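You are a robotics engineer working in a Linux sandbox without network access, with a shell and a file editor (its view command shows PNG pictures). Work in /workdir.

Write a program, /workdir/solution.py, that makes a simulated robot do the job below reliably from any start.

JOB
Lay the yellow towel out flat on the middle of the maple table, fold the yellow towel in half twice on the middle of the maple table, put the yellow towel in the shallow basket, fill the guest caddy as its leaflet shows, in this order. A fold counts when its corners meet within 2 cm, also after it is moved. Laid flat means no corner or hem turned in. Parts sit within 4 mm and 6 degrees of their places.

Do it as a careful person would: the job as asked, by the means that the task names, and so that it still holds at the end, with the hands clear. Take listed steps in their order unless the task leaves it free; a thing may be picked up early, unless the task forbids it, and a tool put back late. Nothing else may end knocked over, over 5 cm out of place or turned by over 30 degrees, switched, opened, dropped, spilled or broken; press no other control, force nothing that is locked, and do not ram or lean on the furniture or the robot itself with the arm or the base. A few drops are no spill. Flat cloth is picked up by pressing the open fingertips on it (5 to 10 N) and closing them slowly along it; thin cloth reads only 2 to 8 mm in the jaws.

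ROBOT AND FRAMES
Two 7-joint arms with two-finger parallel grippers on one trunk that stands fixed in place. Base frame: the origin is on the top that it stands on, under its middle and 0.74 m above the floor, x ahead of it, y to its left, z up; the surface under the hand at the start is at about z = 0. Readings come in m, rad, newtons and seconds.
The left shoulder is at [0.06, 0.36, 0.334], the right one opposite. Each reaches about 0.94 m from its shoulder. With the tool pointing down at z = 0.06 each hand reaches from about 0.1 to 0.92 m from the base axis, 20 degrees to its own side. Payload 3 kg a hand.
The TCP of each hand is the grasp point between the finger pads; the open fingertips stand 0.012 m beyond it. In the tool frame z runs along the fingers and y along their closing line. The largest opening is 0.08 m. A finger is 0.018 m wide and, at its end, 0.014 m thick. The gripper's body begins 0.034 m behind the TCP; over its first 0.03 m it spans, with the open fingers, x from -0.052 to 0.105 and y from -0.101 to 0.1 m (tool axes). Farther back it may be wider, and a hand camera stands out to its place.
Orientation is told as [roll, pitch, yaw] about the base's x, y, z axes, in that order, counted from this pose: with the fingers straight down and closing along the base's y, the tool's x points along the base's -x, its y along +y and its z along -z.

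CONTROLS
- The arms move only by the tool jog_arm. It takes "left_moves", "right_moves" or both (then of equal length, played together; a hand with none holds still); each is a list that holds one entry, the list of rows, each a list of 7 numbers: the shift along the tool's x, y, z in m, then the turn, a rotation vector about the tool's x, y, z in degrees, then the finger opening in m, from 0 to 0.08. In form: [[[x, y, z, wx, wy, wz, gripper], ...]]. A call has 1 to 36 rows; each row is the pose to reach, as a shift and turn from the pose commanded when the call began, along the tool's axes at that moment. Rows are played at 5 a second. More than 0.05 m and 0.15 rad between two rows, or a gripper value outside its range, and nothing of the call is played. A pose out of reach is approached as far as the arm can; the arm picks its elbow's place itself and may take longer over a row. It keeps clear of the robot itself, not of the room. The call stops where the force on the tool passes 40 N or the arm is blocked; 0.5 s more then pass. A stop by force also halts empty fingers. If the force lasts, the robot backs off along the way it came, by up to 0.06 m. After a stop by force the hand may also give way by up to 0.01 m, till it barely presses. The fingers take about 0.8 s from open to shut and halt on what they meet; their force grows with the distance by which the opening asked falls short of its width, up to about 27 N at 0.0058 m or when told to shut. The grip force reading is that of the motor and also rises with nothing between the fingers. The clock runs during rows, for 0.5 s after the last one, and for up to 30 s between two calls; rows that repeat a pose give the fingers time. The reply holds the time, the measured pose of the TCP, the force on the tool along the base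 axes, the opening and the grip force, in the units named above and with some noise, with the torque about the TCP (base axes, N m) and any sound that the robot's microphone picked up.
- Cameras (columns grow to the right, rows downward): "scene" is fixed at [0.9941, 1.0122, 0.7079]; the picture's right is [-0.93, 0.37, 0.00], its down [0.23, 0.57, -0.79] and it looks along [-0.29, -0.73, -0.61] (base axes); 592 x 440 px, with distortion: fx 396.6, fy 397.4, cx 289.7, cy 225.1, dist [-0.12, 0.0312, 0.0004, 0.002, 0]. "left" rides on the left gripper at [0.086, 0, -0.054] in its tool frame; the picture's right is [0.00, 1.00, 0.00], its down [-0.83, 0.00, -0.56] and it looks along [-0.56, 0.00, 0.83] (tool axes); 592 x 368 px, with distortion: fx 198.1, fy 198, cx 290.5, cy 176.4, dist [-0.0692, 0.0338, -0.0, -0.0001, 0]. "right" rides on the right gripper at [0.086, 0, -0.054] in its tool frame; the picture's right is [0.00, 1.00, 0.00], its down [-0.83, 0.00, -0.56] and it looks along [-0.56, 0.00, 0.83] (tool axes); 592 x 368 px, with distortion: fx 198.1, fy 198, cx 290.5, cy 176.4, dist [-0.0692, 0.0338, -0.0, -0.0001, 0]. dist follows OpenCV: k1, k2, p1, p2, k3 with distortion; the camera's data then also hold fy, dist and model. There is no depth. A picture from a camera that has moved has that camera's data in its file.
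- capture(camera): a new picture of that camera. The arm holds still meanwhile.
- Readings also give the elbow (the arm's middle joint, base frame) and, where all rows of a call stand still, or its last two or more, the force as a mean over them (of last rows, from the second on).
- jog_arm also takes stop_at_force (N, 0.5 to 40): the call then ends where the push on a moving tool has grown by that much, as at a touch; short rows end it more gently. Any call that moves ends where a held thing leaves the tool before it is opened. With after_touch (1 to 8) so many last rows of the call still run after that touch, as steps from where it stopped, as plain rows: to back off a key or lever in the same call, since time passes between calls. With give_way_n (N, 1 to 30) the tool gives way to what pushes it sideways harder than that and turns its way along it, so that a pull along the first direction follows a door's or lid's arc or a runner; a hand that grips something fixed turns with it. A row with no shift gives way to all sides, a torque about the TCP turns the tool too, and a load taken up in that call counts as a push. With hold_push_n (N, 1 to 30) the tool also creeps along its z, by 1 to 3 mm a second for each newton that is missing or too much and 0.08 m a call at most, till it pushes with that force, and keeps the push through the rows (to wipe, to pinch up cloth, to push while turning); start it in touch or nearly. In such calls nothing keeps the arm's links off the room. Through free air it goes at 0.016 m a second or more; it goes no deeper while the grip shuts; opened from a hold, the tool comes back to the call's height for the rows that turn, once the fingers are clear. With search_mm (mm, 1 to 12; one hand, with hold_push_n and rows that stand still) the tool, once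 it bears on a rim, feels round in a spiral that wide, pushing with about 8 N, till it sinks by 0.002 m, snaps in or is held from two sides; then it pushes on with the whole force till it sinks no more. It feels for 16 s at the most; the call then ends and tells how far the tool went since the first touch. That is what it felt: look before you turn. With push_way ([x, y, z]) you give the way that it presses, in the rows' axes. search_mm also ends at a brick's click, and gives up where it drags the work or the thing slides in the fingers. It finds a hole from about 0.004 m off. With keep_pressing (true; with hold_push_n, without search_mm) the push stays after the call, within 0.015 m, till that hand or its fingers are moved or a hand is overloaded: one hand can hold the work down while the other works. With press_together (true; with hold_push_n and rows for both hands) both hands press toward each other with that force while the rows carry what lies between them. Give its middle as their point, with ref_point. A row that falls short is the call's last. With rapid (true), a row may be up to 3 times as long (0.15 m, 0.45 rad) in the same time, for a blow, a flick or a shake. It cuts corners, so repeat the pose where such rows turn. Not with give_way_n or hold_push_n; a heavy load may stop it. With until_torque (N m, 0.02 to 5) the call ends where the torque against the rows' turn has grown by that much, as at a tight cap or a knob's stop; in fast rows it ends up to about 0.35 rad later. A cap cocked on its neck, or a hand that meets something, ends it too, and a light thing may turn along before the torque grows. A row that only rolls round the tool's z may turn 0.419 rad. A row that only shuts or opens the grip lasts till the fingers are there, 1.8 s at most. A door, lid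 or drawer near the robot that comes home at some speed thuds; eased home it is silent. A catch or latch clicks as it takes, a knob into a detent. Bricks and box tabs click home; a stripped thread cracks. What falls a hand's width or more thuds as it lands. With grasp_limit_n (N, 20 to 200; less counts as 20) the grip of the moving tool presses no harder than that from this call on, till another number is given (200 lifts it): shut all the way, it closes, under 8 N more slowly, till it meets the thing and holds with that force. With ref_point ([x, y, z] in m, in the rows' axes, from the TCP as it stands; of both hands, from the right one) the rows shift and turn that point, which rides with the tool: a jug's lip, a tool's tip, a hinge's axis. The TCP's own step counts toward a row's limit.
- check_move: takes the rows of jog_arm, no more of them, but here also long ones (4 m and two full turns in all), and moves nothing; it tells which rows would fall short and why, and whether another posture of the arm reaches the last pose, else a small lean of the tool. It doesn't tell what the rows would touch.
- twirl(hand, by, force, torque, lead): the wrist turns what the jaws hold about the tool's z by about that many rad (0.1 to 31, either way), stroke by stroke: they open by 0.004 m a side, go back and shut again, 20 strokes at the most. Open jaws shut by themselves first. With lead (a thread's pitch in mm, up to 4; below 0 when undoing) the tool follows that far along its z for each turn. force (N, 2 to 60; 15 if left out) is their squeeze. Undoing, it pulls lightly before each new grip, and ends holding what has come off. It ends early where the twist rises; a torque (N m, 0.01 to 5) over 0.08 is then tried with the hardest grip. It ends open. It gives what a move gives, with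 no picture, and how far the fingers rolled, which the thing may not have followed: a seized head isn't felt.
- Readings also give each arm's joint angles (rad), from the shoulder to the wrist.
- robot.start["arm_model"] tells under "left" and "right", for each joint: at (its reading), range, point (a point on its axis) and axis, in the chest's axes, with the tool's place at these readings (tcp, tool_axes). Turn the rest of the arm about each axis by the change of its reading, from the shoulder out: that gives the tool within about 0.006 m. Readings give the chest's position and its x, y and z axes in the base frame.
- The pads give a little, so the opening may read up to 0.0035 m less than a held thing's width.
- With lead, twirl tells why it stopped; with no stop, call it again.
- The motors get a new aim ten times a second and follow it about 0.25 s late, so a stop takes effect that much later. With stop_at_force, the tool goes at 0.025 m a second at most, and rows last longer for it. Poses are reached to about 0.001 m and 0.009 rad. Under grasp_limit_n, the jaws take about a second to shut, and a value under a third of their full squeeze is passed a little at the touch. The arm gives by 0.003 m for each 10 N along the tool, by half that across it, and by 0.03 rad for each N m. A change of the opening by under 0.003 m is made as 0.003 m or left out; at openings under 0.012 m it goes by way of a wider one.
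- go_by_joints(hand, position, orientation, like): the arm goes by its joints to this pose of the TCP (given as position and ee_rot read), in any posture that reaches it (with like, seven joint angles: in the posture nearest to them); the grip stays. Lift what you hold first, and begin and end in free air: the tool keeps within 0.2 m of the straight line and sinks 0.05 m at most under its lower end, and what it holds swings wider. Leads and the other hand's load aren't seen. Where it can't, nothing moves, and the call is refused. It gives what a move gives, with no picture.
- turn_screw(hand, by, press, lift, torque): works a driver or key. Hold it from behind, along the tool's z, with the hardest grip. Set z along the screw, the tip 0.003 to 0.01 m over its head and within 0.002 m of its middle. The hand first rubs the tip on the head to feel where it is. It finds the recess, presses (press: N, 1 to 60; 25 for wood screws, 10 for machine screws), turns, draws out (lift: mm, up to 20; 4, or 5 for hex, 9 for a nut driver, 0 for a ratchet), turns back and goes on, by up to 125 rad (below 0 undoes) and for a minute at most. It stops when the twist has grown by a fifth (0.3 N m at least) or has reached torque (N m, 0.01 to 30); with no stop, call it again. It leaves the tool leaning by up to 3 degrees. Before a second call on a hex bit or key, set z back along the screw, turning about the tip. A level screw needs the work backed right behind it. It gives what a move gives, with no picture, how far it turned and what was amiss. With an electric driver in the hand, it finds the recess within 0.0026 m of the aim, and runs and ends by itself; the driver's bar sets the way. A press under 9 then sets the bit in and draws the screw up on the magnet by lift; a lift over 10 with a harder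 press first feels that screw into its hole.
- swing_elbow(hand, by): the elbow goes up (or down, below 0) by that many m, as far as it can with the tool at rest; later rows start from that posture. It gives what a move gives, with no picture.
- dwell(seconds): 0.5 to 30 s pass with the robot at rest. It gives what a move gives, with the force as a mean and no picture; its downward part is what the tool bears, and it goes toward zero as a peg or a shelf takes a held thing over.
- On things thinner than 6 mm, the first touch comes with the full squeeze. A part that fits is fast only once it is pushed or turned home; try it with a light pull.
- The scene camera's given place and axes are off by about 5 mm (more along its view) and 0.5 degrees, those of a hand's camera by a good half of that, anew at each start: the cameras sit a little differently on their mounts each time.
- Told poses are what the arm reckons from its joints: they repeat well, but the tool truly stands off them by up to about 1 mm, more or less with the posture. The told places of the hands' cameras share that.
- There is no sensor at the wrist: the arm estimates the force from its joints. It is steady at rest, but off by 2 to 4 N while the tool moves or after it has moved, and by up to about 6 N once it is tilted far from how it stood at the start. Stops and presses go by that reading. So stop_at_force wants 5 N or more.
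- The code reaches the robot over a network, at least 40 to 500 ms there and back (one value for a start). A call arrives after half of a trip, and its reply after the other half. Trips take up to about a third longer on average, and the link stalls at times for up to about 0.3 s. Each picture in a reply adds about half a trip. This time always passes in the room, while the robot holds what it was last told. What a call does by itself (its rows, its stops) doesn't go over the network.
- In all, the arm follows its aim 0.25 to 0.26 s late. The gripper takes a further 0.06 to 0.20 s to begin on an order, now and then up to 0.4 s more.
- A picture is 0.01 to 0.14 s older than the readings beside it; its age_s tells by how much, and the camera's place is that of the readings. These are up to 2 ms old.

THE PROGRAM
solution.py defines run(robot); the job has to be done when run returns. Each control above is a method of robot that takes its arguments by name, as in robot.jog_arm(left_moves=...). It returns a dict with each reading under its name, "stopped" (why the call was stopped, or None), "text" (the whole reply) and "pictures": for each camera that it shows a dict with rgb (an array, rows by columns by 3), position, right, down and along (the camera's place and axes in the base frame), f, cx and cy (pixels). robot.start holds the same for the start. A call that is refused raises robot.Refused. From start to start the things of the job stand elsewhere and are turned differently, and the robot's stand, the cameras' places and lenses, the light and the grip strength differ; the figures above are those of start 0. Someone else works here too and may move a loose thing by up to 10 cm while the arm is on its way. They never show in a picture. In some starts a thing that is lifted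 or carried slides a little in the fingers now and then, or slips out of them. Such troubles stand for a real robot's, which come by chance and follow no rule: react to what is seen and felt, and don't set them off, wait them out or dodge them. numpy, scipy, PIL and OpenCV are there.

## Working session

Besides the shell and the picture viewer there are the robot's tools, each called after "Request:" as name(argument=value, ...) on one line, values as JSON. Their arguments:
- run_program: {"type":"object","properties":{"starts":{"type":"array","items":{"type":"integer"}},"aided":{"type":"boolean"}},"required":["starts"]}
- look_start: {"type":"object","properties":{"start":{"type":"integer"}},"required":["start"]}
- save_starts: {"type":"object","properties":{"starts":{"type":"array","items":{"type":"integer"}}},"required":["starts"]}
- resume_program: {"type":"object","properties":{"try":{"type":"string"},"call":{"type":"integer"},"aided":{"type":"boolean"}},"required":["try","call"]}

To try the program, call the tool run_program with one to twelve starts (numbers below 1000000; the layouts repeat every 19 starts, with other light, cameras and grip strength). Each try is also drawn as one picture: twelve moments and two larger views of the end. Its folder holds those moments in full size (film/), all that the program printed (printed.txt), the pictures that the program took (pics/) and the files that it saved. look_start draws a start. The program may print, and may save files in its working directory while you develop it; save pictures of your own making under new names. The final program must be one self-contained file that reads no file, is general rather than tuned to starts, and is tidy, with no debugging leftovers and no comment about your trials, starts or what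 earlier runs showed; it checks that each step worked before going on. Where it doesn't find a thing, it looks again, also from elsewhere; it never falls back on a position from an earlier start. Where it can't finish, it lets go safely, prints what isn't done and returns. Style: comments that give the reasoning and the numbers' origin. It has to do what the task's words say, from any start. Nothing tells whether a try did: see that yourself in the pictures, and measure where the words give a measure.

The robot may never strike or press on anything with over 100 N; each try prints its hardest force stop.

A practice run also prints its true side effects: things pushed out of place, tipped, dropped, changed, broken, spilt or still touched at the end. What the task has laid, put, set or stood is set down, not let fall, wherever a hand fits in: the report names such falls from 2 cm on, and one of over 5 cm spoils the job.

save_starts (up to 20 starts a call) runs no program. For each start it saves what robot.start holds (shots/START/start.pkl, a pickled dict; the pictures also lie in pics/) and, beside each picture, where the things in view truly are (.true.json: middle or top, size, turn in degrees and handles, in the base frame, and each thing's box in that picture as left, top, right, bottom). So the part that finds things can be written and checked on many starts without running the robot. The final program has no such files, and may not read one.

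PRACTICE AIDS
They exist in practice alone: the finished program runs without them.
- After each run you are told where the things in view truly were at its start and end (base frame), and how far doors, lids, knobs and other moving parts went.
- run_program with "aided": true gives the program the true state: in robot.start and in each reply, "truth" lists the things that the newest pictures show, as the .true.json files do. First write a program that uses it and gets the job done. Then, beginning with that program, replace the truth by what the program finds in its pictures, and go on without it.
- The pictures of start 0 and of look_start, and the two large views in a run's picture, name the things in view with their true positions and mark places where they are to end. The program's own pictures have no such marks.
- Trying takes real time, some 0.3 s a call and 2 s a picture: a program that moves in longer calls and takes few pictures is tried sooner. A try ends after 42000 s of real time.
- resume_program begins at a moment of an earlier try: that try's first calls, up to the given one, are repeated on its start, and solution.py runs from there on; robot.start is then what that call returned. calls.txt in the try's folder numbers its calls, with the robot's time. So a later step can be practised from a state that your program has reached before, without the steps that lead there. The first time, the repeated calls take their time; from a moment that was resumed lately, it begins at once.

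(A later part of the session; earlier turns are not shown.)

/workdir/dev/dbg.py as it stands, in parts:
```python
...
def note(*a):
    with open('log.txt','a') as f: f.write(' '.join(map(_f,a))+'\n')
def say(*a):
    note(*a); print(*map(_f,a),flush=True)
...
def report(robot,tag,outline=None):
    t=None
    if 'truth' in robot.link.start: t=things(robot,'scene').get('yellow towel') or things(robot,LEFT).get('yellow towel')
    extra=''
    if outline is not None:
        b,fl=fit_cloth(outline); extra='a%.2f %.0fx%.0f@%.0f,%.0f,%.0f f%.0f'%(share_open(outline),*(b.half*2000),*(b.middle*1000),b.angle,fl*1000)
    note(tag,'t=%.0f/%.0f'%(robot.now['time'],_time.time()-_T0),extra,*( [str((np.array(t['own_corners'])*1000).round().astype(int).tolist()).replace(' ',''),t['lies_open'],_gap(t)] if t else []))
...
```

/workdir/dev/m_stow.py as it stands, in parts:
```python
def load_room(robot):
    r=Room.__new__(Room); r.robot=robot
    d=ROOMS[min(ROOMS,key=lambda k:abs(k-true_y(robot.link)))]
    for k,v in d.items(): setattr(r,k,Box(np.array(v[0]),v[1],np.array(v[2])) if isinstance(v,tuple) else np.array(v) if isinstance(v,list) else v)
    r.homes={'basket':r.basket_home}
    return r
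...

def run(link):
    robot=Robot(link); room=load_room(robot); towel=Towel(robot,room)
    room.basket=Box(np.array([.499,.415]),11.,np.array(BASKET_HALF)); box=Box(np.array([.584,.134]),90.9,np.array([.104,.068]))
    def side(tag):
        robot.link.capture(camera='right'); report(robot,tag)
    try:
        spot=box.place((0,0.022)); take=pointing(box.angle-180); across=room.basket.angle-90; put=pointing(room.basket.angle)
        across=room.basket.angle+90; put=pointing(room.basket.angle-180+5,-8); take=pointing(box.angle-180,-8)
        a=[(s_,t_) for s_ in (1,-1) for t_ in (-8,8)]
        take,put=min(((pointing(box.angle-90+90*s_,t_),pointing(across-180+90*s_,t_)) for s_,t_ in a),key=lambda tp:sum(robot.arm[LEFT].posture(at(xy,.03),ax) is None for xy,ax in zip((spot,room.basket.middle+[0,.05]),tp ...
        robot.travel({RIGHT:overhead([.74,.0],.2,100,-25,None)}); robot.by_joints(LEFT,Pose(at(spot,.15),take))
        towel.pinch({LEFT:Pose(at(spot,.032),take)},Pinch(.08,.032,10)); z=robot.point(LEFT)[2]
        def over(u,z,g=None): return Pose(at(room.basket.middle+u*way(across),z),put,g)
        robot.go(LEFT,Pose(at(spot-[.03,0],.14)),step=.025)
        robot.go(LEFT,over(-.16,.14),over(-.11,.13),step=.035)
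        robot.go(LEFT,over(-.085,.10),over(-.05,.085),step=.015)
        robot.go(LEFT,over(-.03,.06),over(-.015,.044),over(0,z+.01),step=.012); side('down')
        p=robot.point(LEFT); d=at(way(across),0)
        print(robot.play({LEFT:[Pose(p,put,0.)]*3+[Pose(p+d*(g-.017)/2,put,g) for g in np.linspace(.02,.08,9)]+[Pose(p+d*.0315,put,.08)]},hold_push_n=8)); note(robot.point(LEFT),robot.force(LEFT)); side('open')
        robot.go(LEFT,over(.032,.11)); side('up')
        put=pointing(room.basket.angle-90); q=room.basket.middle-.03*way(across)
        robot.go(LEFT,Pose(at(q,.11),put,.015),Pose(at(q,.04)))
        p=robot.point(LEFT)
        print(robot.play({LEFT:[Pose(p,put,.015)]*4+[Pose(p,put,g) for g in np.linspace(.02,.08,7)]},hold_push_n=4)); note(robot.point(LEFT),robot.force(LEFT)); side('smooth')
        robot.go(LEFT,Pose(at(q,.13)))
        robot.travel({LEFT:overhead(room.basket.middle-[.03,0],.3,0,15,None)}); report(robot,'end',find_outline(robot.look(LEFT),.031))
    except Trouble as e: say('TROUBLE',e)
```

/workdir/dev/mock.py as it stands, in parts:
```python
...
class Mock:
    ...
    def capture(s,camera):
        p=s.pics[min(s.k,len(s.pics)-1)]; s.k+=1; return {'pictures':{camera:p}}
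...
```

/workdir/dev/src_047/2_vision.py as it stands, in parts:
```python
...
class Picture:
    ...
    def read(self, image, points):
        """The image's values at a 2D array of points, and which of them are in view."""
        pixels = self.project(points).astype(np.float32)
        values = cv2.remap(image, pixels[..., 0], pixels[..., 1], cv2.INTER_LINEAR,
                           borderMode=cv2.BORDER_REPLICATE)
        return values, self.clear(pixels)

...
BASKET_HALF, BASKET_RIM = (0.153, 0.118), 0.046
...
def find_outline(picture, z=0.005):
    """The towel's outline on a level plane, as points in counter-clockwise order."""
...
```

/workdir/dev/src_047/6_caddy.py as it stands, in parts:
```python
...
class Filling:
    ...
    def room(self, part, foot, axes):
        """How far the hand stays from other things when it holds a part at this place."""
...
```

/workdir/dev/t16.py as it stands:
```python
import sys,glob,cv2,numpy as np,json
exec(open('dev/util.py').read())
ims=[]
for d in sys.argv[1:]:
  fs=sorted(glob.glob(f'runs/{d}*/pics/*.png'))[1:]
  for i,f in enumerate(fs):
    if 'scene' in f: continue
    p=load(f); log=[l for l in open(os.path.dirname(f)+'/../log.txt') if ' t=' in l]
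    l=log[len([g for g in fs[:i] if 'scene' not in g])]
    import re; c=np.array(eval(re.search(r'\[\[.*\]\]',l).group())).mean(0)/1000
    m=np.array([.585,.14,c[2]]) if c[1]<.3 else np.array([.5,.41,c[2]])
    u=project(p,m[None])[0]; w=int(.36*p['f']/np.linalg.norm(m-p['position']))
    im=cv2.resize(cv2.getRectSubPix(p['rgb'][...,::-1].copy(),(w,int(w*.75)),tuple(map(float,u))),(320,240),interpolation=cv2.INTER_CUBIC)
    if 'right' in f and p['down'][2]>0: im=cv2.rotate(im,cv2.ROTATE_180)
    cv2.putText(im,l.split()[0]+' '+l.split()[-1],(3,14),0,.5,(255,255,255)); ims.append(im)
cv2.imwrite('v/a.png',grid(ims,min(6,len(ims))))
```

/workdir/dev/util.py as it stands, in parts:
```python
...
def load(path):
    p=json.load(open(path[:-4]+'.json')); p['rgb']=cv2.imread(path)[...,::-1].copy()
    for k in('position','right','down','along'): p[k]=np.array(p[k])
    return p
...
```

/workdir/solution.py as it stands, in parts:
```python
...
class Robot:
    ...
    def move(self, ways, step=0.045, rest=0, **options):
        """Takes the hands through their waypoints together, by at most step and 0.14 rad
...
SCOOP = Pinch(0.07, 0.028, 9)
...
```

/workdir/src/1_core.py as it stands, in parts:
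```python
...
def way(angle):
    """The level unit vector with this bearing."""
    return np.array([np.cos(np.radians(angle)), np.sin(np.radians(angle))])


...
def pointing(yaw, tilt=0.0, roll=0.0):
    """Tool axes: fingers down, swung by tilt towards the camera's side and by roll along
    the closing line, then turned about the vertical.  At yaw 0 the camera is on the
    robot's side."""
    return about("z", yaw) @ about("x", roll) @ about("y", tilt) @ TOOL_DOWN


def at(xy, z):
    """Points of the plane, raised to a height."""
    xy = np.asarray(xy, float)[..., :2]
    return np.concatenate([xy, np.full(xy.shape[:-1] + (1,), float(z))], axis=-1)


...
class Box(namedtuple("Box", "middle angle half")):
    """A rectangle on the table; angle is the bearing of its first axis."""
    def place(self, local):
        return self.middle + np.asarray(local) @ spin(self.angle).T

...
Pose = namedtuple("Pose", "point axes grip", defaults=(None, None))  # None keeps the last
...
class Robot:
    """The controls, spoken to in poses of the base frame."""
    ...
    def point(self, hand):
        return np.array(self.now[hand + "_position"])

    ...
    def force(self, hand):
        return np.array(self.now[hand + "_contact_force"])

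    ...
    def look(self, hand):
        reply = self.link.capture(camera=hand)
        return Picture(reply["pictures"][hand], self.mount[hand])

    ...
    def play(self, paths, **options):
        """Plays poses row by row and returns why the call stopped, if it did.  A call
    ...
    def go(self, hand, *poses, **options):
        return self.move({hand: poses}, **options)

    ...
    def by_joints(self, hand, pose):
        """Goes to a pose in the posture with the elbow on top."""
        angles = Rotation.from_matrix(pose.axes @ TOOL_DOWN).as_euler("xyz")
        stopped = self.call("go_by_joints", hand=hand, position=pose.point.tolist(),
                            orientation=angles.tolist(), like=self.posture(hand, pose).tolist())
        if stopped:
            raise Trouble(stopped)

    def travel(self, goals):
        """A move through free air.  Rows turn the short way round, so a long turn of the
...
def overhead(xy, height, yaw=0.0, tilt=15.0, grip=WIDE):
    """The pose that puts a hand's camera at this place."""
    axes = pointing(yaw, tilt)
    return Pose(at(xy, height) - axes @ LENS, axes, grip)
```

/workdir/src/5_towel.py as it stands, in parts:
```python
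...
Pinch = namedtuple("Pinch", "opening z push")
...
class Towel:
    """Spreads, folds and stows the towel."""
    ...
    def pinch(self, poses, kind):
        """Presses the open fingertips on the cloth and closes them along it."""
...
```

```bash
cd /workdir; for r in 049 050 051 052; do echo == $r; cat runs/${r}_start198/log.txt | cut -c1-220; done; ls runs/052_start198; python3 - <<'E'
import json,glob
f=sorted(glob.glob('/workdir/runs/052_start198/*'))
print(f)
E
tail -30 runs/052_start198/printed.txt | cut -c1-600
```

```text
== 049
towel plan [0.583,0.187] 0.1868 0.04682
look t=232/17 a0.97 403x274@588,189,90 f10 [[717,-20,3],[709,395,3],[441,379,3],[449,-12,3]] 0.97 
look t=238/34 a0.97 404x274@584,184,90 f12 [[717,-20,3],[709,395,3],[441,379,3],[449,-12,3]] 0.97 
 pinched m0 [703.1,187.6,17.0,6.5,-179.6] [470.4,186.8,17.2,7.1,0.2]
hang t=264/266  [[755,304,26],[744,303,25],[753,27,27],[770,30,31]] 0.07 GAP2 11 17
look t=277/372 a0.50 277x205@621,172,90 f6 [[719,308,9],[716,307,3],[719,31,3],[721,34,11]] 0.5 GAP2 3 4
look t=283/391 a0.51 278x206@617,167,90 f5 [[719,308,9],[716,307,3],[719,31,3],[721,34,11]] 0.5 GAP2 3 4
check [3.2,3.9] 5.604 [0.619,0.169] 90.44
 pinched m0 [700.8,169.3,21.2,8.8,-179.4] [538.0,170.4,20.7,8.2,0.6]
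hang t=308/625  [[722,233,37],[741,230,26],[748,227,29],[758,235,46]] 0.11 GAP4 36
look t=321/735 a0.26 206x141@585,136,91 f8 [[641,235,3],[657,230,5],[657,230,11],[647,239,20]] 0.27 GAP4 17
look t=330/763 a0.26 207x142@583,132,91 f9 [[641,235,3],[657,230,5],[657,230,11],[647,239,20]] 0.27 GAP4 17
check [0.5,2.9] 8.356 [0.584,0.134] 90.93
look t=336/780 a0.28 216x149@587,134,91 f9 [[641,235,3],[657,230,5],[657,230,11],[647,239,20]] 0.27 GAP4 17
basket merit 1.55 [0.28,0.457] 92
basket now (array([0.28 , 0.457]), 92.0) (array([0.502, 0.415]), 10.0) 339.6
slide grip 0.0109 [-1.2,-1.1,3.5]
basket merit 1.52 [0.499,0.415] 11
basket now (array([0.499, 0.415]), 11.0) (array([0.502, 0.415]), 10.0) 366.1
stowing -12
 pinched m0 [542.4,131.5,22.8,9.5,90.8]
hang t=385/1048  [[530,204,26],[575,216,24],[587,218,31],[588,225,51]] 0.13 GAP4 62
in t=393/1194  [[626,393,12],[611,376,16],[607,372,22],[608,388,31]] 0.23 GAP4 28
look t=398/1244 a0.25 213x140@497,446,16 f18 [[622,420,12],[607,403,16],[602,400,22],[605,417,31]] 0.26 GAP4 28
look t=403/1266 a0.25 215x140@493,441,15 f21 [[622,420,12],[607,403,16],[602,400,22],[605,417,31]] 0.26 GAP4 28
check [7.7,-1.8] 19.22 [0.495,0.443] 15.46
basket merit 1.34 [0.499,0.419] 12
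t 408.4 1284
== 050
towel plan [0.583,0.187] 0.1868 0.04682
 pinched m0 [586.8,132.9,27.1,16.7,-88.9]
pinch t=380/2563  [[632,228,3],[647,220,3],[647,221,9],[641,230,21]] 0.2 GAP4 17
hang t=382/2591  [[605,229,87],[613,222,82],[620,227,94],[629,231,117]] 0.15 GAP4 24
over t=387/2639  [[409,432,84],[415,439,83],[410,450,96],[404,460,122]] 0.14 GAP4 28
down t=390/2682  [[409,436,12],[416,444,11],[421,473,11],[408,469,29]] 0.19 GAP4 39
open t=396/2737  [[410,435,11],[416,443,11],[418,472,12],[400,465,31]] 0.22 GAP4 38
end t=399/2755 a0.22 206x128@503,414,8 f20 [[410,434,12],[416,443,11],[418,473,11],[400,466,29]] 0.23 GAP4 40
== 051
towel plan [0.583,0.187] 0.1868 0.04682
 pinched m0 [563.9,131.6,24.3,17.3,90.7]
pinch t=384/148  [[628,228,3],[644,221,4],[644,222,11],[633,230,24]] 0.2 GAP4 17
hang t=386/199  [[556,227,42],[565,217,42],[573,225,55],[578,230,79]] 0.13 GAP4 22
rim t=395/399  [[617,354,11],[608,332,21],[615,337,24],[613,347,28]] 0.17 GAP4 24
down t=399/483  [[607,384,11],[590,367,15],[595,371,21],[597,385,34]] 0.2 GAP4 24
open t=402/536  [[607,387,11],[590,370,16],[595,375,21],[596,390,33]] 0.21 GAP4 24
end t=406/558 a0.21 201x118@498,431,8 f23 [[608,393,11],[592,375,15],[597,380,22],[599,396,32]] 0.23 GAP4 24
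== 052
towel plan [0.583,0.187] 0.1868 0.04682
 pinched m0 [564.6,131.5,24.0,16.7,90.9]
down t=391/258  [[615,358,11],[601,340,15],[606,346,22],[607,363,33]] 0.2 GAP4 24
[0.495,0.445,0.033] [-0.7,-3.3,6.1]
open t=395/345  [[617,361,11],[603,343,15],[608,349,22],[607,366,32]] 0.24 GAP4 23
up t=397/368  [[616,361,11],[602,343,15],[607,350,22],[607,367,32]] 0.25 GAP4 25
[0.505,0.385,0.036] [1.9,-0.3,4.9]
smooth t=405/452  [[618,362,11],[605,344,15],[609,350,22],[609,367,34]] 0.27 GAP4 23
end t=410/487 a0.24 205x132@506,407,9 f11 [[618,362,11],[605,344,15],[609,351,22],[610,367,32]] 0.26 GAP4 24
calls.txt
film
film.png
log.txt
pics
printed.txt
solution.py
['/workdir/runs/052_start198/calls.txt', '/workdir/runs/052_start198/film', '/workdir/runs/052_start198/film.png', '/workdir/runs/052_start198/log.txt', '/workdir/runs/052_start198/pics', '/workdir/runs/052_start198/printed.txt', '/workdir/runs/052_start198/solution.py']
None
None
```

```bash
cd /workdir; python3 dev/t16.py 052; python3 - <<'E'
import json,glob
f=glob.glob('/workdir/shots/*/pics/*scene*.true.json')[0]
d=json.load(open(f)); d=d['things'] if isinstance(d,dict) else d
for t in d:
    if 'towel' in t['name'] or 'basket' in t['name']: print(t)
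E
```

```text
{'name': 'yellow towel', 'centre': [0.537, 0.179, 0.022], 'corners': [[0.505, 0.301, 0.01], [0.46, 0.123, 0.025], [0.605, 0.088, 0.01], [0.629, 0.239, 0.005]], 'top_z': 0.071, 'own_corners': [[0.521, 0.118, 0.003], [0.447, 0.237, 0.004], [0.51, 0.242, 0.041], [0.593, 0.085, 0.003]], 'lies_open': 0.29, 'box': [287, 186, 361, 238]}
{'name': 'towel basket', 'top': [0.534, 0.545, 0.008], 'size': [0.2, 0.27], 'yaw': 103.0}
{'name': 'shallow basket', 'centre': [0.534, 0.545, 0.023], 'size': [0.236, 0.306, 0.046], 'yaw': 103.0, 'tilt': 0, 'foot_top_z': [0.0, 0.046], 'box': [327, 239, 479, 363]}
```

View /workdir/v/a.png

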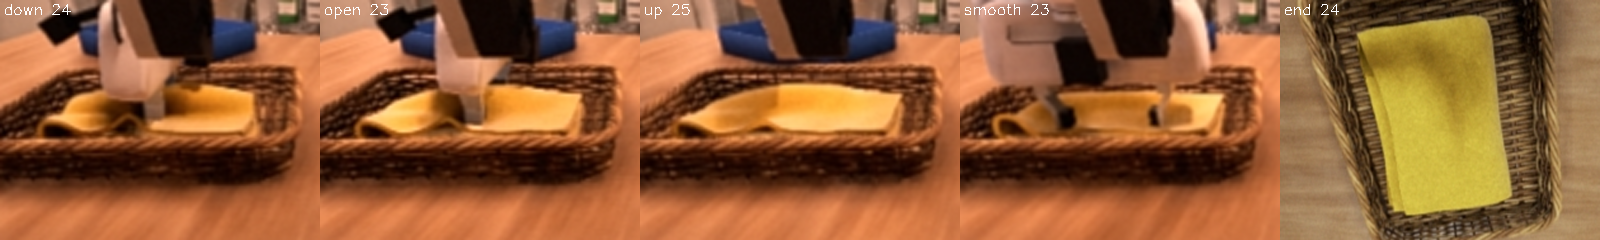

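```bash
cd /workdir; python3 - <<'E'
s=open('dev/m_stow.py').read()
head=s[:s.index('def run(link):')]
open('dev/m_stow_head.txt','w').write(head)
open('dev/m_stow.py','w').write(head+'''def run(link):
    robot=Robot(link); room=load_room(robot); towel=Towel(robot,room)
    room.basket=Box(np.array([.499,.415]),11.,np.array(BASKET_HALF)); box=Box(np.array([.584,.134]),90.9,np.array([.104,.068]))
    def side(tag):
        robot.link.capture(camera='right'); report(robot,tag)
    try:
        U,V=.05,-.015
        spot=box.place((U,V)); goal=box._replace(middle=room.basket.middle,angle=room.basket.angle+180)
        take,put=pointing(box.angle-270),pointing(goal.angle-270)
        robot.travel({RIGHT:overhead([.74,.0],.2,100,-25,None)}); robot.by_joints(LEFT,Pose(at(spot,.15),take))
        towel.pinch({LEFT:Pose(at(spot,.032),take)},Pinch(.08,.032,10)); z=robot.point(LEFT)[2]; side('pinch')
        def over(u,z,g=None): return Pose(at(goal.place((u,V)),z),put,g)
        robot.go(LEFT,Pose(at(box.place((U-.04,V)),.15)),step=.025); side('hang')
        robot.go(LEFT,over(-.21,.15),over(-.12,.14),step=.035)
        robot.go(LEFT,over(-.08,.115),over(-.05,.09),step=.015); side('rim')
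        robot.go(LEFT,over(-.02,.06),over(0,.045),over(U-.0315,z+.01),step=.012); side('down')
        p=robot.point(LEFT); d=at(way(goal.angle),0)
        print(robot.play({LEFT:[Pose(p,put,0.)]*3+[Pose(p+d*(g-.017)/2,put,g) for g in np.linspace(.02,.08,9)]+[Pose(p+d*.0315,put,.08)]},hold_push_n=8)); note(robot.point(LEFT),robot.force(LEFT)); side('open')
        robot.go(LEFT,over(U,.11)); side('up')
        robot.travel({LEFT:overhead(room.basket.middle-[.03,0],.3,0,15,None)}); report(robot,'end',find_outline(robot.look(LEFT),.031))
    except Trouble as e: say('TROUBLE',e)
''')
E
python3 build.py dev/m_stow.py
```

```text
1551 lines
```

Request:
resume_program(try="049_start198", call=174, aided=true)

```text
start 198: the program ran to its end; ended at 408 s after 28 calls; force stops 0; side effects: towel basket was pushed out of place; picture: runs/053_start198/film.png
truly, at the start (base frame, m): yellow towel middle [0.537, 0.179, 0.022], its own corners [[0.521, 0.118, 0.003], [0.447, 0.237, 0.004], [0.508, 0.241, 0.041], [0.594, 0.086, 0.003]], 29% lying open; middle of the maple table top [0.46, 0.18, 0.0], turned 90.0 degrees; towel basket top [0.499, 0.412, 0.008], turned 100.0 degrees; bamboo guest caddy middle [0.655, -0.199, 0.008], turned -104.0 degrees; mini shampoo middle [0.421, -0.107, 0.043], turned 82.0 degrees; mini lotion middle [0.4, -0.261, 0.043], turned 82.0 degrees; mini body wash middle [0.414, -0.156, 0.043], turned 82.0 degrees; votive candle middle [0.407, -0.209, 0.025], turned 82.0 degrees; round guest dish middle [0.488, -0.13, 0.015], turned 82.0 degrees; guest cup middle [0.471, -0.259, 0.039], turned 82.0 degrees; round guest soap middle [0.481, -0.196, 0.015], turned 82.0 degrees; gray toiletry tray middle [0.447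, -0.189, 0.007], turned 82.0 degrees; shallow basket middle [0.499, 0.412, 0.023], turned 100.0 degrees; guest caddy leaflet middle [0.211, -0.046, 0.133], turned 97.0 degrees; red t-shirt middle [0.347, -0.461, 0.036], its own corners (two of the hem, then the upper outer ends) [[0.426, -0.457, 0.005], [0.354, -0.465, 0.005], [0.298, -0.363, 0.005], [0.402, -0.538, 0.005]], the middle of its top edge [0.263, -0.438, 0.009], 20% lying open; small wash tub middle [0.35, -0.452, 0.023], turned 90.0 degrees
truly, at the end (base frame, m): yellow towel middle [0.508, 0.432, 0.024], its own corners [[0.45, 0.472, 0.011], [0.44, 0.48, 0.015], [0.418, 0.478, 0.029], [0.408, 0.461, 0.024]], 25% lying open; middle of the maple table top [0.46, 0.18, 0.0], turned 90.0 degrees; towel basket top [0.497, 0.414, 0.008], turned -79.0 degrees; bamboo guest caddy middle [0.655, -0.199, 0.008], turned -104.0 degrees; mini shampoo middle [0.421, -0.107, 0.043], turned 82.0 degrees; mini lotion middle [0.4, -0.261, 0.043], turned 82.0 degrees; mini body wash middle [0.414, -0.156, 0.043], turned 82.0 degrees; votive candle middle [0.407, -0.209, 0.025], turned 82.0 degrees; round guest dish middle [0.488, -0.13, 0.015], turned 82.0 degrees; guest cup middle [0.471, -0.259, 0.039], turned 82.0 degrees; round guest soap middle [0.481, -0.196, 0.015], turned 82.0 degrees; shallow basket middle [0.497, 0.414, 0.023], turned -79.0 degrees; gray toiletry tray middle [0.447, -0.189, 0.007], turned 82.0 degrees
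None
```

```bash
cd /workdir; cat runs/053_start198/log.txt runs/053_start198/printed.txt; python3 dev/t16.py 053
```

```text
towel plan [0.583,0.187] 0.1868 0.04682
 pinched m0 [599.4,182.9,25.8,20.1,-178.9]
pinch t=382/148  [[640,221,3],[652,216,4],[652,218,15],[641,221,20]] 0.21 GAP4 13
hang t=385/212  [[642,164,95],[654,167,113],[655,171,128],[642,179,130]] 0.11 GAP4 17
rim t=392/365  [[520,479,39],[509,487,60],[505,482,69],[502,467,74]] 0.16 GAP4 22
down t=396/455  [[464,471,10],[455,478,16],[436,463,23],[435,451,27]] 0.21 GAP4 35
[0.449,0.421,0.035] [2.5,-2.9,3.0]
open t=400/541  [[455,471,11],[446,479,16],[423,476,32],[413,464,32]] 0.24 GAP4 43
up t=402/574  [[450,472,11],[440,480,15],[418,478,29],[408,461,24]] 0.25 GAP4 43
end t=407/596 a0.24 185x145@516,434,20 f18 [[450,472,11],[440,480,15],[418,478,29],[408,461,24]] 0.25 GAP4 43
None
```

View /workdir/v/a.png

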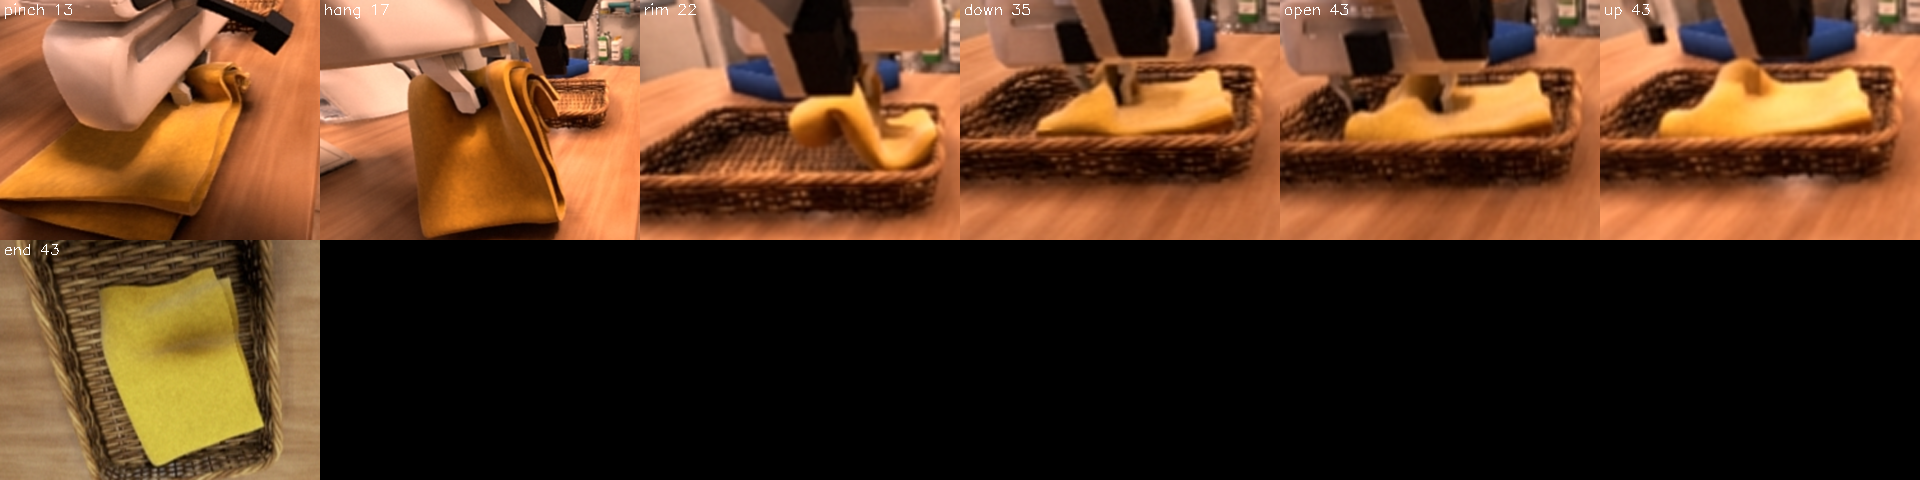

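```bash
cd /workdir; cat dev/m_stow_head.txt > dev/m_stow.py; cat >> dev/m_stow.py <<'E'
def run(link):
    robot=Robot(link); room=load_room(robot); towel=Towel(robot,room)
    room.basket=Box(np.array([.499,.415]),11.,np.array(BASKET_HALF)); box=Box(np.array([.584,.134]),90.9,np.array([.104,.068]))
    def side(tag):
        robot.link.capture(camera='right'); report(robot,tag)
    try:
        V=.006
        spot=box.place((-.104+.026,V)); goal=box._replace(middle=room.basket.middle,angle=room.basket.angle)
        take,put=pointing(box.angle-90,0,8),pointing(goal.angle-90,0,8)
        note(take[:,1])
        robot.travel({RIGHT:overhead([.74,-.13],.2,100,-25,None)}); robot.by_joints(LEFT,Pose(at(spot,.15),take))
        towel.pinch({LEFT:Pose(at(spot,SCOOP.z),take)},SCOOP); side('pinch')
        def over(u,z,g=None): return Pose(at(goal.place((u,V)),z),put,g)
        robot.go(LEFT,Pose(at(spot,.07)),Pose(at(box.place((0,V)),.22)),step=.025); side('hang')
        robot.move({LEFT:[over(.21,.22),over(.12,.2)],RIGHT:[overhead([.62,.05],.2,100,-25,None)]*2},step=.035)
        robot.go(LEFT,over(.07,.15),over(.02,.11),step=.02); side('rim')
        robot.go(LEFT,over(-.04,.07),over(-.08,.036),step=.015); side('down')
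        robot.go(LEFT,over(-.083,.04,.036),over(-.083,.04),over(-.083,.11),step=.02); side('up')
        robot.travel({LEFT:overhead(room.basket.middle-[.03,0],.3,0,15,None)}); report(robot,'end',find_outline(robot.look(LEFT),.031))
    except Trouble as e: say('TROUBLE',e)
E
python3 build.py dev/m_stow.py; python3 - <<'E'
exec(open('/workdir/solution.py').read())
print(pointing(0.9,0,8)[:,1], pointing(0.9,0,8)[:,2])
E
```

```text
1550 lines
[-0.016  0.99   0.139] [-0.002  0.139 -0.99 ]
```

Request:
resume_program(try="049_start198", call=174, aided=true)

```text
start 198: the program ran to its end; ended at 407 s after 26 calls; force stops 0; side effects: towel basket was pushed out of place; picture: runs/054_start198/film.png
truly, at the start (base frame, m): yellow towel middle [0.537, 0.179, 0.022], its own corners [[0.521, 0.118, 0.003], [0.447, 0.237, 0.004], [0.508, 0.241, 0.041], [0.594, 0.086, 0.003]], 29% lying open; middle of the maple table top [0.46, 0.18, 0.0], turned 90.0 degrees; towel basket top [0.499, 0.412, 0.008], turned 100.0 degrees; bamboo guest caddy middle [0.655, -0.199, 0.008], turned -104.0 degrees; mini shampoo middle [0.421, -0.107, 0.043], turned 82.0 degrees; mini lotion middle [0.4, -0.261, 0.043], turned 82.0 degrees; mini body wash middle [0.414, -0.156, 0.043], turned 82.0 degrees; votive candle middle [0.407, -0.209, 0.025], turned 82.0 degrees; round guest dish middle [0.488, -0.13, 0.015], turned 82.0 degrees; guest cup middle [0.471, -0.259, 0.039], turned 82.0 degrees; round guest soap middle [0.481, -0.196, 0.015], turned 82.0 degrees; gray toiletry tray middle [0.447, -0.189, 0.007], turned 82.0 degrees; shallow basket middle [0.499, 0.412, 0.023], turned 100.0 degrees; guest caddy leaflet middle [0.211, -0.046, 0.133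], turned 97.0 degrees; red t-shirt middle [0.347, -0.461, 0.036], its own corners (two of the hem, then the upper outer ends) [[0.426, -0.457, 0.005], [0.354, -0.465, 0.005], [0.298, -0.363, 0.005], [0.402, -0.538, 0.005]], the middle of its top edge [0.263, -0.438, 0.009], 20% lying open; small wash tub middle [0.35, -0.452, 0.023], turned 90.0 degrees
truly, at the end (base frame, m): yellow towel middle [0.482, 0.42, 0.019], its own corners [[0.607, 0.431, 0.013], [0.589, 0.369, 0.011], [0.592, 0.374, 0.015], [0.594, 0.374, 0.025]], 30% lying open; middle of the maple table top [0.46, 0.18, 0.0], turned 90.0 degrees; towel basket top [0.497, 0.414, 0.008], turned -79.0 degrees; bamboo guest caddy middle [0.655, -0.199, 0.008], turned -104.0 degrees; mini shampoo middle [0.421, -0.107, 0.043], turned 82.0 degrees; mini lotion middle [0.4, -0.261, 0.043], turned 82.0 degrees; mini body wash middle [0.414, -0.156, 0.043], turned 82.0 degrees; votive candle middle [0.407, -0.209, 0.025], turned 82.0 degrees; round guest dish middle [0.488, -0.13, 0.015], turned 82.0 degrees; guest cup middle [0.471, -0.259, 0.039], turned 82.0 degrees; round guest soap middle [0.481, -0.196, 0.015], turned 82.0 degrees; shallow basket middle [0.497, 0.414, 0.023], turned -79.0 degrees; gray toiletry tray middle [0.447, -0.189, 0.007], turned 82.0 degrees; guest caddy leaflet middle [0.211, -0.046, 0.133], turned 97.0 degrees
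```

```bash
cd /workdir; r=$(ls runs | tail -1); echo $r; cat runs/$r/log.txt runs/$r/printed.txt; python3 dev/t16.py ${r:0:3}
```

```text
054_start198
towel plan [0.583,0.187] 0.1868 0.04682
[-0.016,0.99,0.139]
 pinched m0 [580.3,55.7,22.0,10.2,1.1]
pinch t=384/126  [[641,216,3],[657,211,5],[657,212,12],[645,219,22]] 0.24 GAP4 17
hang t=388/184  [[585,119,4],[633,111,39],[645,132,44],[642,144,48]] 0.08 GAP4 62
rim t=396/281  [[636,432,35],[635,376,11],[640,382,14],[644,380,28]] 0.19 GAP4 56
down t=399/333  [[607,431,13],[589,369,11],[594,376,15],[595,376,25]] 0.27 GAP4 65
up t=402/367  [[607,431,13],[589,369,11],[592,374,15],[594,374,25]] 0.3 GAP4 65
end t=406/381 a0.28 216x151@482,423,15 f15 [[607,431,13],[589,369,11],[592,374,15],[594,374,25]] 0.3 GAP4 65
```

View /workdir/v/a.png

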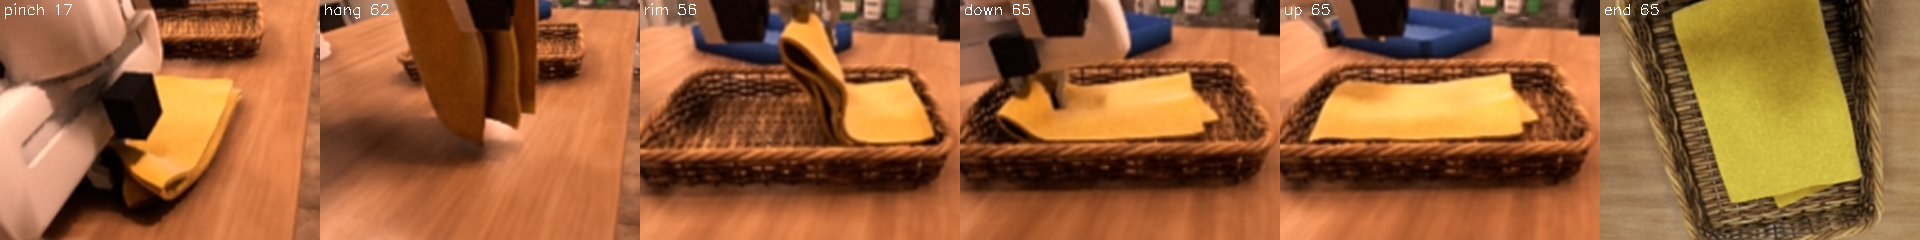

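```bash
cd /workdir; cat dev/m_stow_head.txt > dev/m_stow.py; cat >> dev/m_stow.py <<'E'
def run(link):
    robot=Robot(link); room=load_room(robot); towel=Towel(robot,room)
    room.basket=Box(np.array([.499,.415]),11.,np.array(BASKET_HALF)); box=Box(np.array([.584,.134]),90.9,np.array([.104,.068]))
    def side(tag):
        robot.link.capture(camera='right'); report(robot,tag)
    try:
        V=.006
        spot=box.place((-.104+.054,V)); goal=box._replace(middle=room.basket.middle,angle=room.basket.angle)
        take,put=pointing(box.angle-90),pointing(goal.angle-90)
        robot.travel({RIGHT:overhead([.74,-.13],.2,100,-25,None)}); robot.by_joints(LEFT,Pose(at(spot,.15),take))
        towel.pinch({LEFT:Pose(at(spot,.032),take)},Pinch(.08,.032,10)); z=robot.point(LEFT)[2]; side('pinch')
        def over(u,z,g=None,roll=0): return Pose(at(goal.place((u,V)),z),pointing(goal.angle-90,0,roll),g)
        robot.go(LEFT,Pose(at(spot,.06)),Pose(at(box.place((0,V)),.18)),step=.025); side('hang')
        robot.move({LEFT:[over(.21,.18),over(.12,.165)],RIGHT:[overhead([.62,.05],.2,100,-25,None)]*2},step=.035)
        robot.go(LEFT,over(.07,.135),over(.02,.10),step=.02); side('rim')
        robot.go(LEFT,over(-.04,.07,None,-20),step=.015); side('low')
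        robot.go(LEFT,over(-.035,.055,None,-20),over(-.02,z+.012,None,-8),over(-.028,z+.01),step=.008); side('down')
        p=robot.point(LEFT); d=-at(way(goal.angle),0)
        print(robot.play({LEFT:[Pose(p,put,0.)]*4+[Pose(p+d*(g-.017)/2,put,g) for g in np.linspace(.02,.08,9)]+[Pose(p+d*.0315,put,.08)]},hold_push_n=10)); note(robot.point(LEFT),robot.force(LEFT)); side('open')
        robot.go(LEFT,over(-.06,.11)); side('up')
        robot.travel({LEFT:overhead(room.basket.middle-[.03,0],.3,0,15,None)}); report(robot,'end',find_outline(robot.look(LEFT),.031))
    except Trouble as e: say('TROUBLE',e)
E
python3 build.py dev/m_stow.py; python3 - <<'E'
exec(open('/workdir/solution.py').read())
print(pointing(11-90,0,-20)[:,2])
E
```

```text
1552 lines
[-0.336 -0.065 -0.94 ]
```

Request:
resume_program(try="049_start198", call=174, aided=true)

```text
start 198: the program ran to its end; ended at 413 s after 32 calls; force stops 0; side effects: towel basket was pushed out of place; picture: runs/055_start198/film.png
truly, at the start (base frame, m): yellow towel middle [0.537, 0.179, 0.022], its own corners [[0.521, 0.118, 0.003], [0.447, 0.237, 0.004], [0.508, 0.241, 0.041], [0.594, 0.086, 0.003]], 29% lying open; middle of the maple table top [0.46, 0.18, 0.0], turned 90.0 degrees; towel basket top [0.499, 0.412, 0.008], turned 100.0 degrees; bamboo guest caddy middle [0.655, -0.199, 0.008], turned -104.0 degrees; mini shampoo middle [0.421, -0.107, 0.043], turned 82.0 degrees; mini lotion middle [0.4, -0.261, 0.043], turned 82.0 degrees; mini body wash middle [0.414, -0.156, 0.043], turned 82.0 degrees; votive candle middle [0.407, -0.209, 0.025], turned 82.0 degrees; round guest dish middle [0.488, -0.13, 0.015], turned 82.0 degrees; guest cup middle [0.471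, -0.259, 0.039], turned 82.0 degrees; round guest soap middle [0.481, -0.196, 0.015], turned 82.0 degrees; gray toiletry tray middle [0.447, -0.189, 0.007], turned 82.0 degrees; shallow basket middle [0.499, 0.412, 0.023], turned 100.0 degrees; guest caddy leaflet middle [0.211, -0.046, 0.133], turned 97.0 degrees; red t-shirt middle [0.347, -0.461, 0.036], its own corners (two of the hem, then the upper outer ends) [[0.426, -0.457, 0.005], [0.354, -0.465, 0.005], [0.298, -0.363, 0.005], [0.402, -0.538, 0.005]], the middle of its top edge [0.263, -0.438, 0.009], 20% lying open; small wash tub middle [0.35, -0.452, 0.023], turned 90.0 degrees
truly, at the end (base frame, m): yellow towel middle [0.499, 0.411, 0.02], its own corners [[0.602, 0.385, 0.011], [0.606, 0.364, 0.011], [0.611, 0.36, 0.015], [0.611, 0.371, 0.03]], 27% lying open; middle of the maple table top [0.46, 0.18, 0.0], turned 90.0 degrees; towel basket top [0.497, 0.414, 0.008], turned -79.0 degrees; bamboo guest caddy middle [0.655, -0.199, 0.008], turned -104.0 degrees; mini shampoo middle [0.421, -0.107, 0.043], turned 82.0 degrees; mini lotion middle [0.4, -0.261, 0.043], turned 82.0 degrees; mini body wash middle [0.414, -0.156, 0.043], turned 82.0 degrees; votive candle middle [0.407, -0.209, 0.025], turned 82.0 degrees; round guest dish middle [0.488, -0.13, 0.015], turned 82.0 degrees; guest cup middle [0.471, -0.259, 0.039], turned 82.0 degrees; round guest soap middle [0.481, -0.196, 0.015], turned 82.0 degrees; shallow basket middle [0.497, 0.414, 0.023], turned -79.0 degrees; gray toiletry tray middle [0.447, -0.189, 0.007], turned 82.0 degrees; guest caddy leaflet middle [0.211, -0.046, 0.133], turned 97.0 degrees
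None
```

```bash
cd /workdir; r=$(ls runs | tail -1); echo $r; cat runs/$r/log.txt runs/$r/printed.txt; python3 dev/t16.py ${r:0:3}
```

```text
055_start198
towel plan [0.583,0.187] 0.1868 0.04682
 pinched m0 [579.6,84.6,24.8,18.4,0.8]
pinch t=384/143  [[639,212,3],[655,208,5],[655,208,11],[644,216,20]] 0.2 GAP4 16
hang t=388/207  [[625,134,24],[647,133,35],[659,142,48],[653,157,54]] 0.09 GAP4 36
rim t=395/343  [[618,388,11],[621,366,11],[627,362,16],[632,372,26]] 0.17 GAP4 28
low t=398/396  [[574,384,11],[579,363,11],[584,360,17],[589,370,28]] 0.19 GAP4 26
down t=401/461  [[599,384,11],[603,363,11],[608,360,15],[612,371,28]] 0.2 GAP4 26
[0.442,0.41,0.031] [1.4,-1.5,9.0]
open t=405/550  [[604,385,11],[608,364,11],[612,360,15],[613,371,30]] 0.26 GAP4 26
up t=407/574  [[602,385,11],[606,364,11],[611,360,15],[611,371,30]] 0.27 GAP4 27
end t=412/589 a0.26 204x142@501,414,11 f7 [[602,385,11],[606,364,11],[611,360,15],[611,371,30]] 0.27 GAP4 27
None
```

View /workdir/v/a.png

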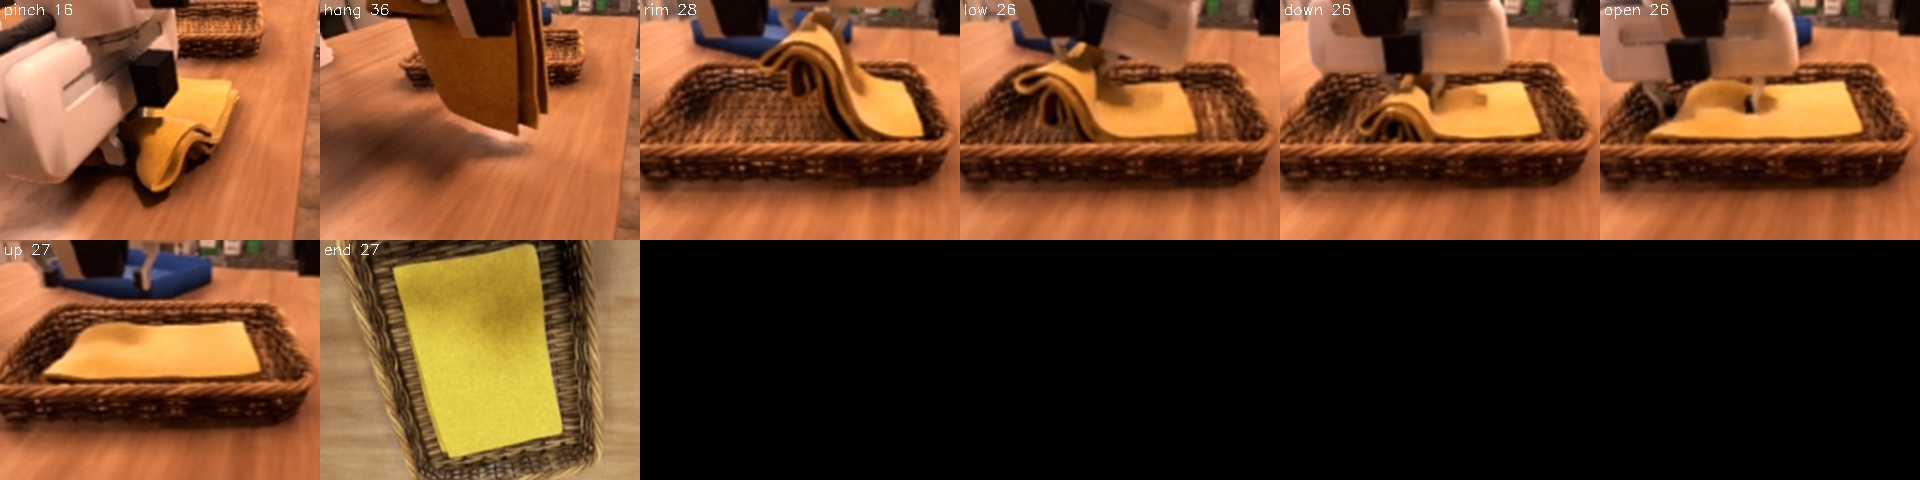

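```bash
cd /workdir; ls runs | awk -F_ '{print $1}' | uniq -c | tr '\n' ' '; echo; for r in runs/02[4-9]* runs/03[0-1]*; do echo "== $r"; grep -v '^$' $r/printed.txt | cut -c1-200 | tail -14; done 2>/dev/null | head -150
```

```text
      1 002       1 003       2 005       1 006       1 007       1 008       6 009       1 010       1 011       1 012       1 013       1 014       1 015       1 016       1 017       1 018       1 019       1 020       1 021       1 022       1 023       1 024       1 025       1 026       1 027       1 028       1 029       1 030       1 031       1 032       1 033       1 034       1 035       1 036       1 037      10 038       5 039       2 040       8 041       4 042       8 043       1 044       1 045       4 046       6 047       1 048       1 049       1 050       1 051       1 052       1 053       1 054       1 055 
== runs/024_start11
 t=171/1 [[412,160,4],[411,157,10],[685,153,11],[688,158,4]] 0.49 w 0.0777 0.05
stopped stopped in row 9 (left hand): the held thing left the tool; the commanded pose is now the measured one
  closed 10.3s [0.0188 8.7    0.0081 0.0216 8.5    0.0089]
pinch t=185/90 [[433,156,5],[433,153,11],[660,153,12],[668,157,6]] 0.42 w 0.0081 0.0089
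hang t=187/116 [[534,153,20],[528,153,31],[563,150,36],[547,155,21]] 0.1 w 0.0081 0.0081
hang t=190/136 [[674,152,22],[668,151,33],[696,149,38],[686,154,24]] 0.09 w 0.0081 0.0081
lay2 t=191/160 [[666,146,23],[654,147,35],[695,143,38],[680,147,25]] 0.1 w 0.0081 0.0081
fold2? t=197/217 [[670,139,3],[639,140,3],[704,129,3],[680,140,3]] 0.18 w 0.0799 0.0503
== runs/025_start11
hang t=190/18 [[635,153,22],[628,153,33],[659,150,38],[648,155,23]] 0.09 w 0.0081 0.0081
lay2 t=193/56 [[509,153,3],[478,149,3],[504,151,18],[513,155,11]] 0.23 w 0.0081 0.0081
hang t=197/89 [[665,154,20],[652,157,26],[680,152,40],[678,157,22]] 0.1 w 0.0078 0.0078
lay2 t=201/128 [[525,153,3],[504,150,3],[516,152,21],[530,156,13]] 0.25 w 0.0074 0.0078
short: time: 202.4
left_position: [0.4018, 0.3422, 0.0986]
left_ee_rot: [0.267, -0.083, -1.592]
left_contact_force: [-0.8, -1.2, -0.5]
left_moment: [-0.11, 0.05, -0.29]
left_grip_width: 0.0074
left_finger_force: 35.1
left_joint angles: [1.548, -0.314, -1.895, 2.831, -1.665, 0.117, -0.325]
left_elbow: [0.13
== runs/026_start11
  closed 8.4s [ 0.0198 11.3     0.0085  0.0198 11.3     0.0081]
pinch t=183/71 [[434,154,4],[434,150,10],[678,164,7],[674,166,2]] 0.45 w 0.0085 0.0081
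top t=186/100 [[434,154,4],[434,151,11],[563,158,95],[559,159,78]] 0.26 w 0.0063 0.0081
over t=189/131 [[434,154,3],[433,151,8],[455,159,35],[455,160,25]] 0.22 w 0.0063 0.0081
open t=191/155 [[434,154,3],[433,151,9],[453,156,39],[456,161,29]] 0.24 w 0.05 0.0503
fold2? t=197/176 [[434,154,3],[433,151,8],[360,155,3],[380,157,9]] 0.32 w 0.0795 0.0503
== runs/027_start11
hang t=190/34 [[718,154,26],[709,157,29],[742,151,50],[729,156,29]] 0.11 w 0.0074 0.0078
touch t=193/72 [[672,152,4],[654,149,3],[662,150,21],[677,154,16]] 0.19 w 0.0074 0.0078
[1.583, -1.391, -1.962, 2.475, -2.847, 0.745, -0.026] [1.684, 1.236, -0.993, 1.766, -0.112, 0.002, -0.108]
lay2 t=195/111 [[623,154,5],[607,151,3],[611,152,23],[628,157,17]] 0.24 w 0.007 0.007
short: time: 198.5
left_position: [0.6792, 0.3396, 0.1597]
left_ee_rot: [1.14, -0.035, -1.655]
left_contact_force: [2.2, 1.1, 1.1]
left_moment: [-0.06, 0.67, -0.2]
left_grip_width: 0.0067
left_finger_force: 31.7
left_joint angles: [1.656, -1.716, -1.799, 2.265, -2.852, 0.764, -0.321]
left_elbow: [0.1659, 0
== runs/028_start11
  closed 7.2s [0.6475 0.3425 0.0172 8.8    0.0067 0.6486 0.1772 0.0199 8.6    0.0078]
pinch t=182/103 [[416,158,5],[415,154,11],[656,157,7],[664,166,2]] 0.46 w 0.0067 0.0078
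top t=184/133 [[415,158,5],[415,154,11],[555,156,90],[557,170,73]] 0.29 w 0.0067 0.0078
over t=187/166 [[415,158,5],[414,154,11],[488,155,37],[493,168,22]] 0.27 w 0.0067 0.0078
open t=188/185 [[415,158,5],[414,154,11],[493,151,37],[501,162,28]] 0.27 w 0.0303 0.03
plough t=190/203 [[415,158,3],[414,154,9],[413,151,17],[464,165,39]] 0.27 w 0.0303 0.03
fold2? t=195/226 [[415,158,3],[414,154,9],[413,151,17],[436,158,33]] 0.27 w 0.0799 0.05
  closed 5.5s [ 0.0214 10.5     0.0115]
pinch t=204/299 [[414,184,3],[412,181,9],[411,178,17],[435,183,33]] 0.24 w 0.0115 0.05
rim t=208/353 [[409,451,3],[407,448,8],[406,444,13],[429,440,20]] 0.22 w 0.0115 0.05
in t=211/403 [[406,565,11],[404,564,17],[404,560,24],[435,551,32]] 0.24 w 0.0115 0.05
end t=214/430 [[405,559,11],[402,558,17],[402,554,24],[434,544,31]] 0.25 w 0.0799 0.05
== runs/029_start11
hang t=190/39 [[754,139,21],[734,139,32],[785,138,38],[770,140,25]] 0.1 w 0.0078 0.0078
edge t=193/71 [[752,139,-57],[747,150,-52],[785,135,-33],[776,139,-52]] 0.18 w 0.0078 0.0078
[2.18, -1.112, -2.18, 1.936, -1.513, 0.482, -0.695] [0.888, 1.136, -0.283, 1.19, 0.223, 0.435, -0.972]
lay2 t=195/101 [[689,134,7],[680,144,3],[681,131,21],[691,136,16]] 0.23 w 0.0078 0.0078
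hang t=198/134 [[768,139,21],[759,148,27],[788,137,37],[780,142,22]] 0.1 w 0.0074 0.0078
edge t=200/158 [[765,136,-21],[755,153,-16],[772,136,-4],[775,140,-16]] 0.18 w 0.0074 0.0078
[2.061, -1.075, -2.129, 2.054, -1.412, 0.356, -0.817] [0.827, 0.977, -0.145, 1.429, 0.267, 0.213, -1.112]
lay2 t=203/181 [[689,132,3],[677,149,3],[684,131,20],[694,135,13]] 0.23 w 0.0074 0.0078
open t=205/200 [[691,132,3],[679,148,3],[686,131,20],[696,135,14]] 0.26 w 0.0455 0.0448
fold2? t=207/209 [[691,132,3],[679,148,3],[686,131,20],[696,135,14]] 0.26 w 0.0799 0.0448
== runs/030_start11
hang t=190/29 [[754,146,20],[737,148,28],[778,143,39],[769,148,22]] 0.1 w 0.0078 0.0078
edge t=193/60 [[764,145,-58],[758,143,-53],[792,141,-29],[780,147,-51]] 0.18 w 0.0078 0.0078
[0.2879, -0.1301, 0.3779]
lay2 t=195/93 [[647,145,7],[634,142,3],[637,139,21],[648,146,17]] 0.24 w 0.0074 0.0078
fold2? t=201/120 [[648,145,7],[636,142,3],[641,139,21],[650,146,17]] 0.27 w 0.0795 0.0448
  closed 4.9s [0.0225 8.9    0.0092]
pinch t=209/202 [[649,167,7],[637,164,3],[641,165,22],[651,168,18]] 0.24 w 0.0092 0.0448
rim t=213/272 [[563,447,5],[549,439,3],[557,441,20],[565,446,14]] 0.21 w 0.0092 0.0448
in t=216/317 [[556,563,11],[500,530,46],[551,556,25],[560,561,19]] 0.26 w 0.0092 0.0448
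end t=218/341 [[555,562,11],[500,531,46],[551,555,24],[560,559,19]] 0.27 w 0.0799 0.0448
== runs/031_start11
 t=201/2 [[648,145,7],[636,142,3],[641,139,21],[650,146,17]] 0.27 w 0.0795 0.0448
short: time: 206.7
left_position: [0.5346, 0.2489, 0.0781]
left_ee_rot: [-0.134, 0.01, 1.426]
left_contact_force: [-0.6, 1.3, 1.1]
left_moment: [-0.29, 0.01, 0.02]
left_grip_width: 0.0707
left_finger_force: 0.0
left_joint angles: [2.859, -0.349, -2.723, 2.487, -0.562, 0.234, 2.073]
left_elbow: [0.2411, 0.3
```

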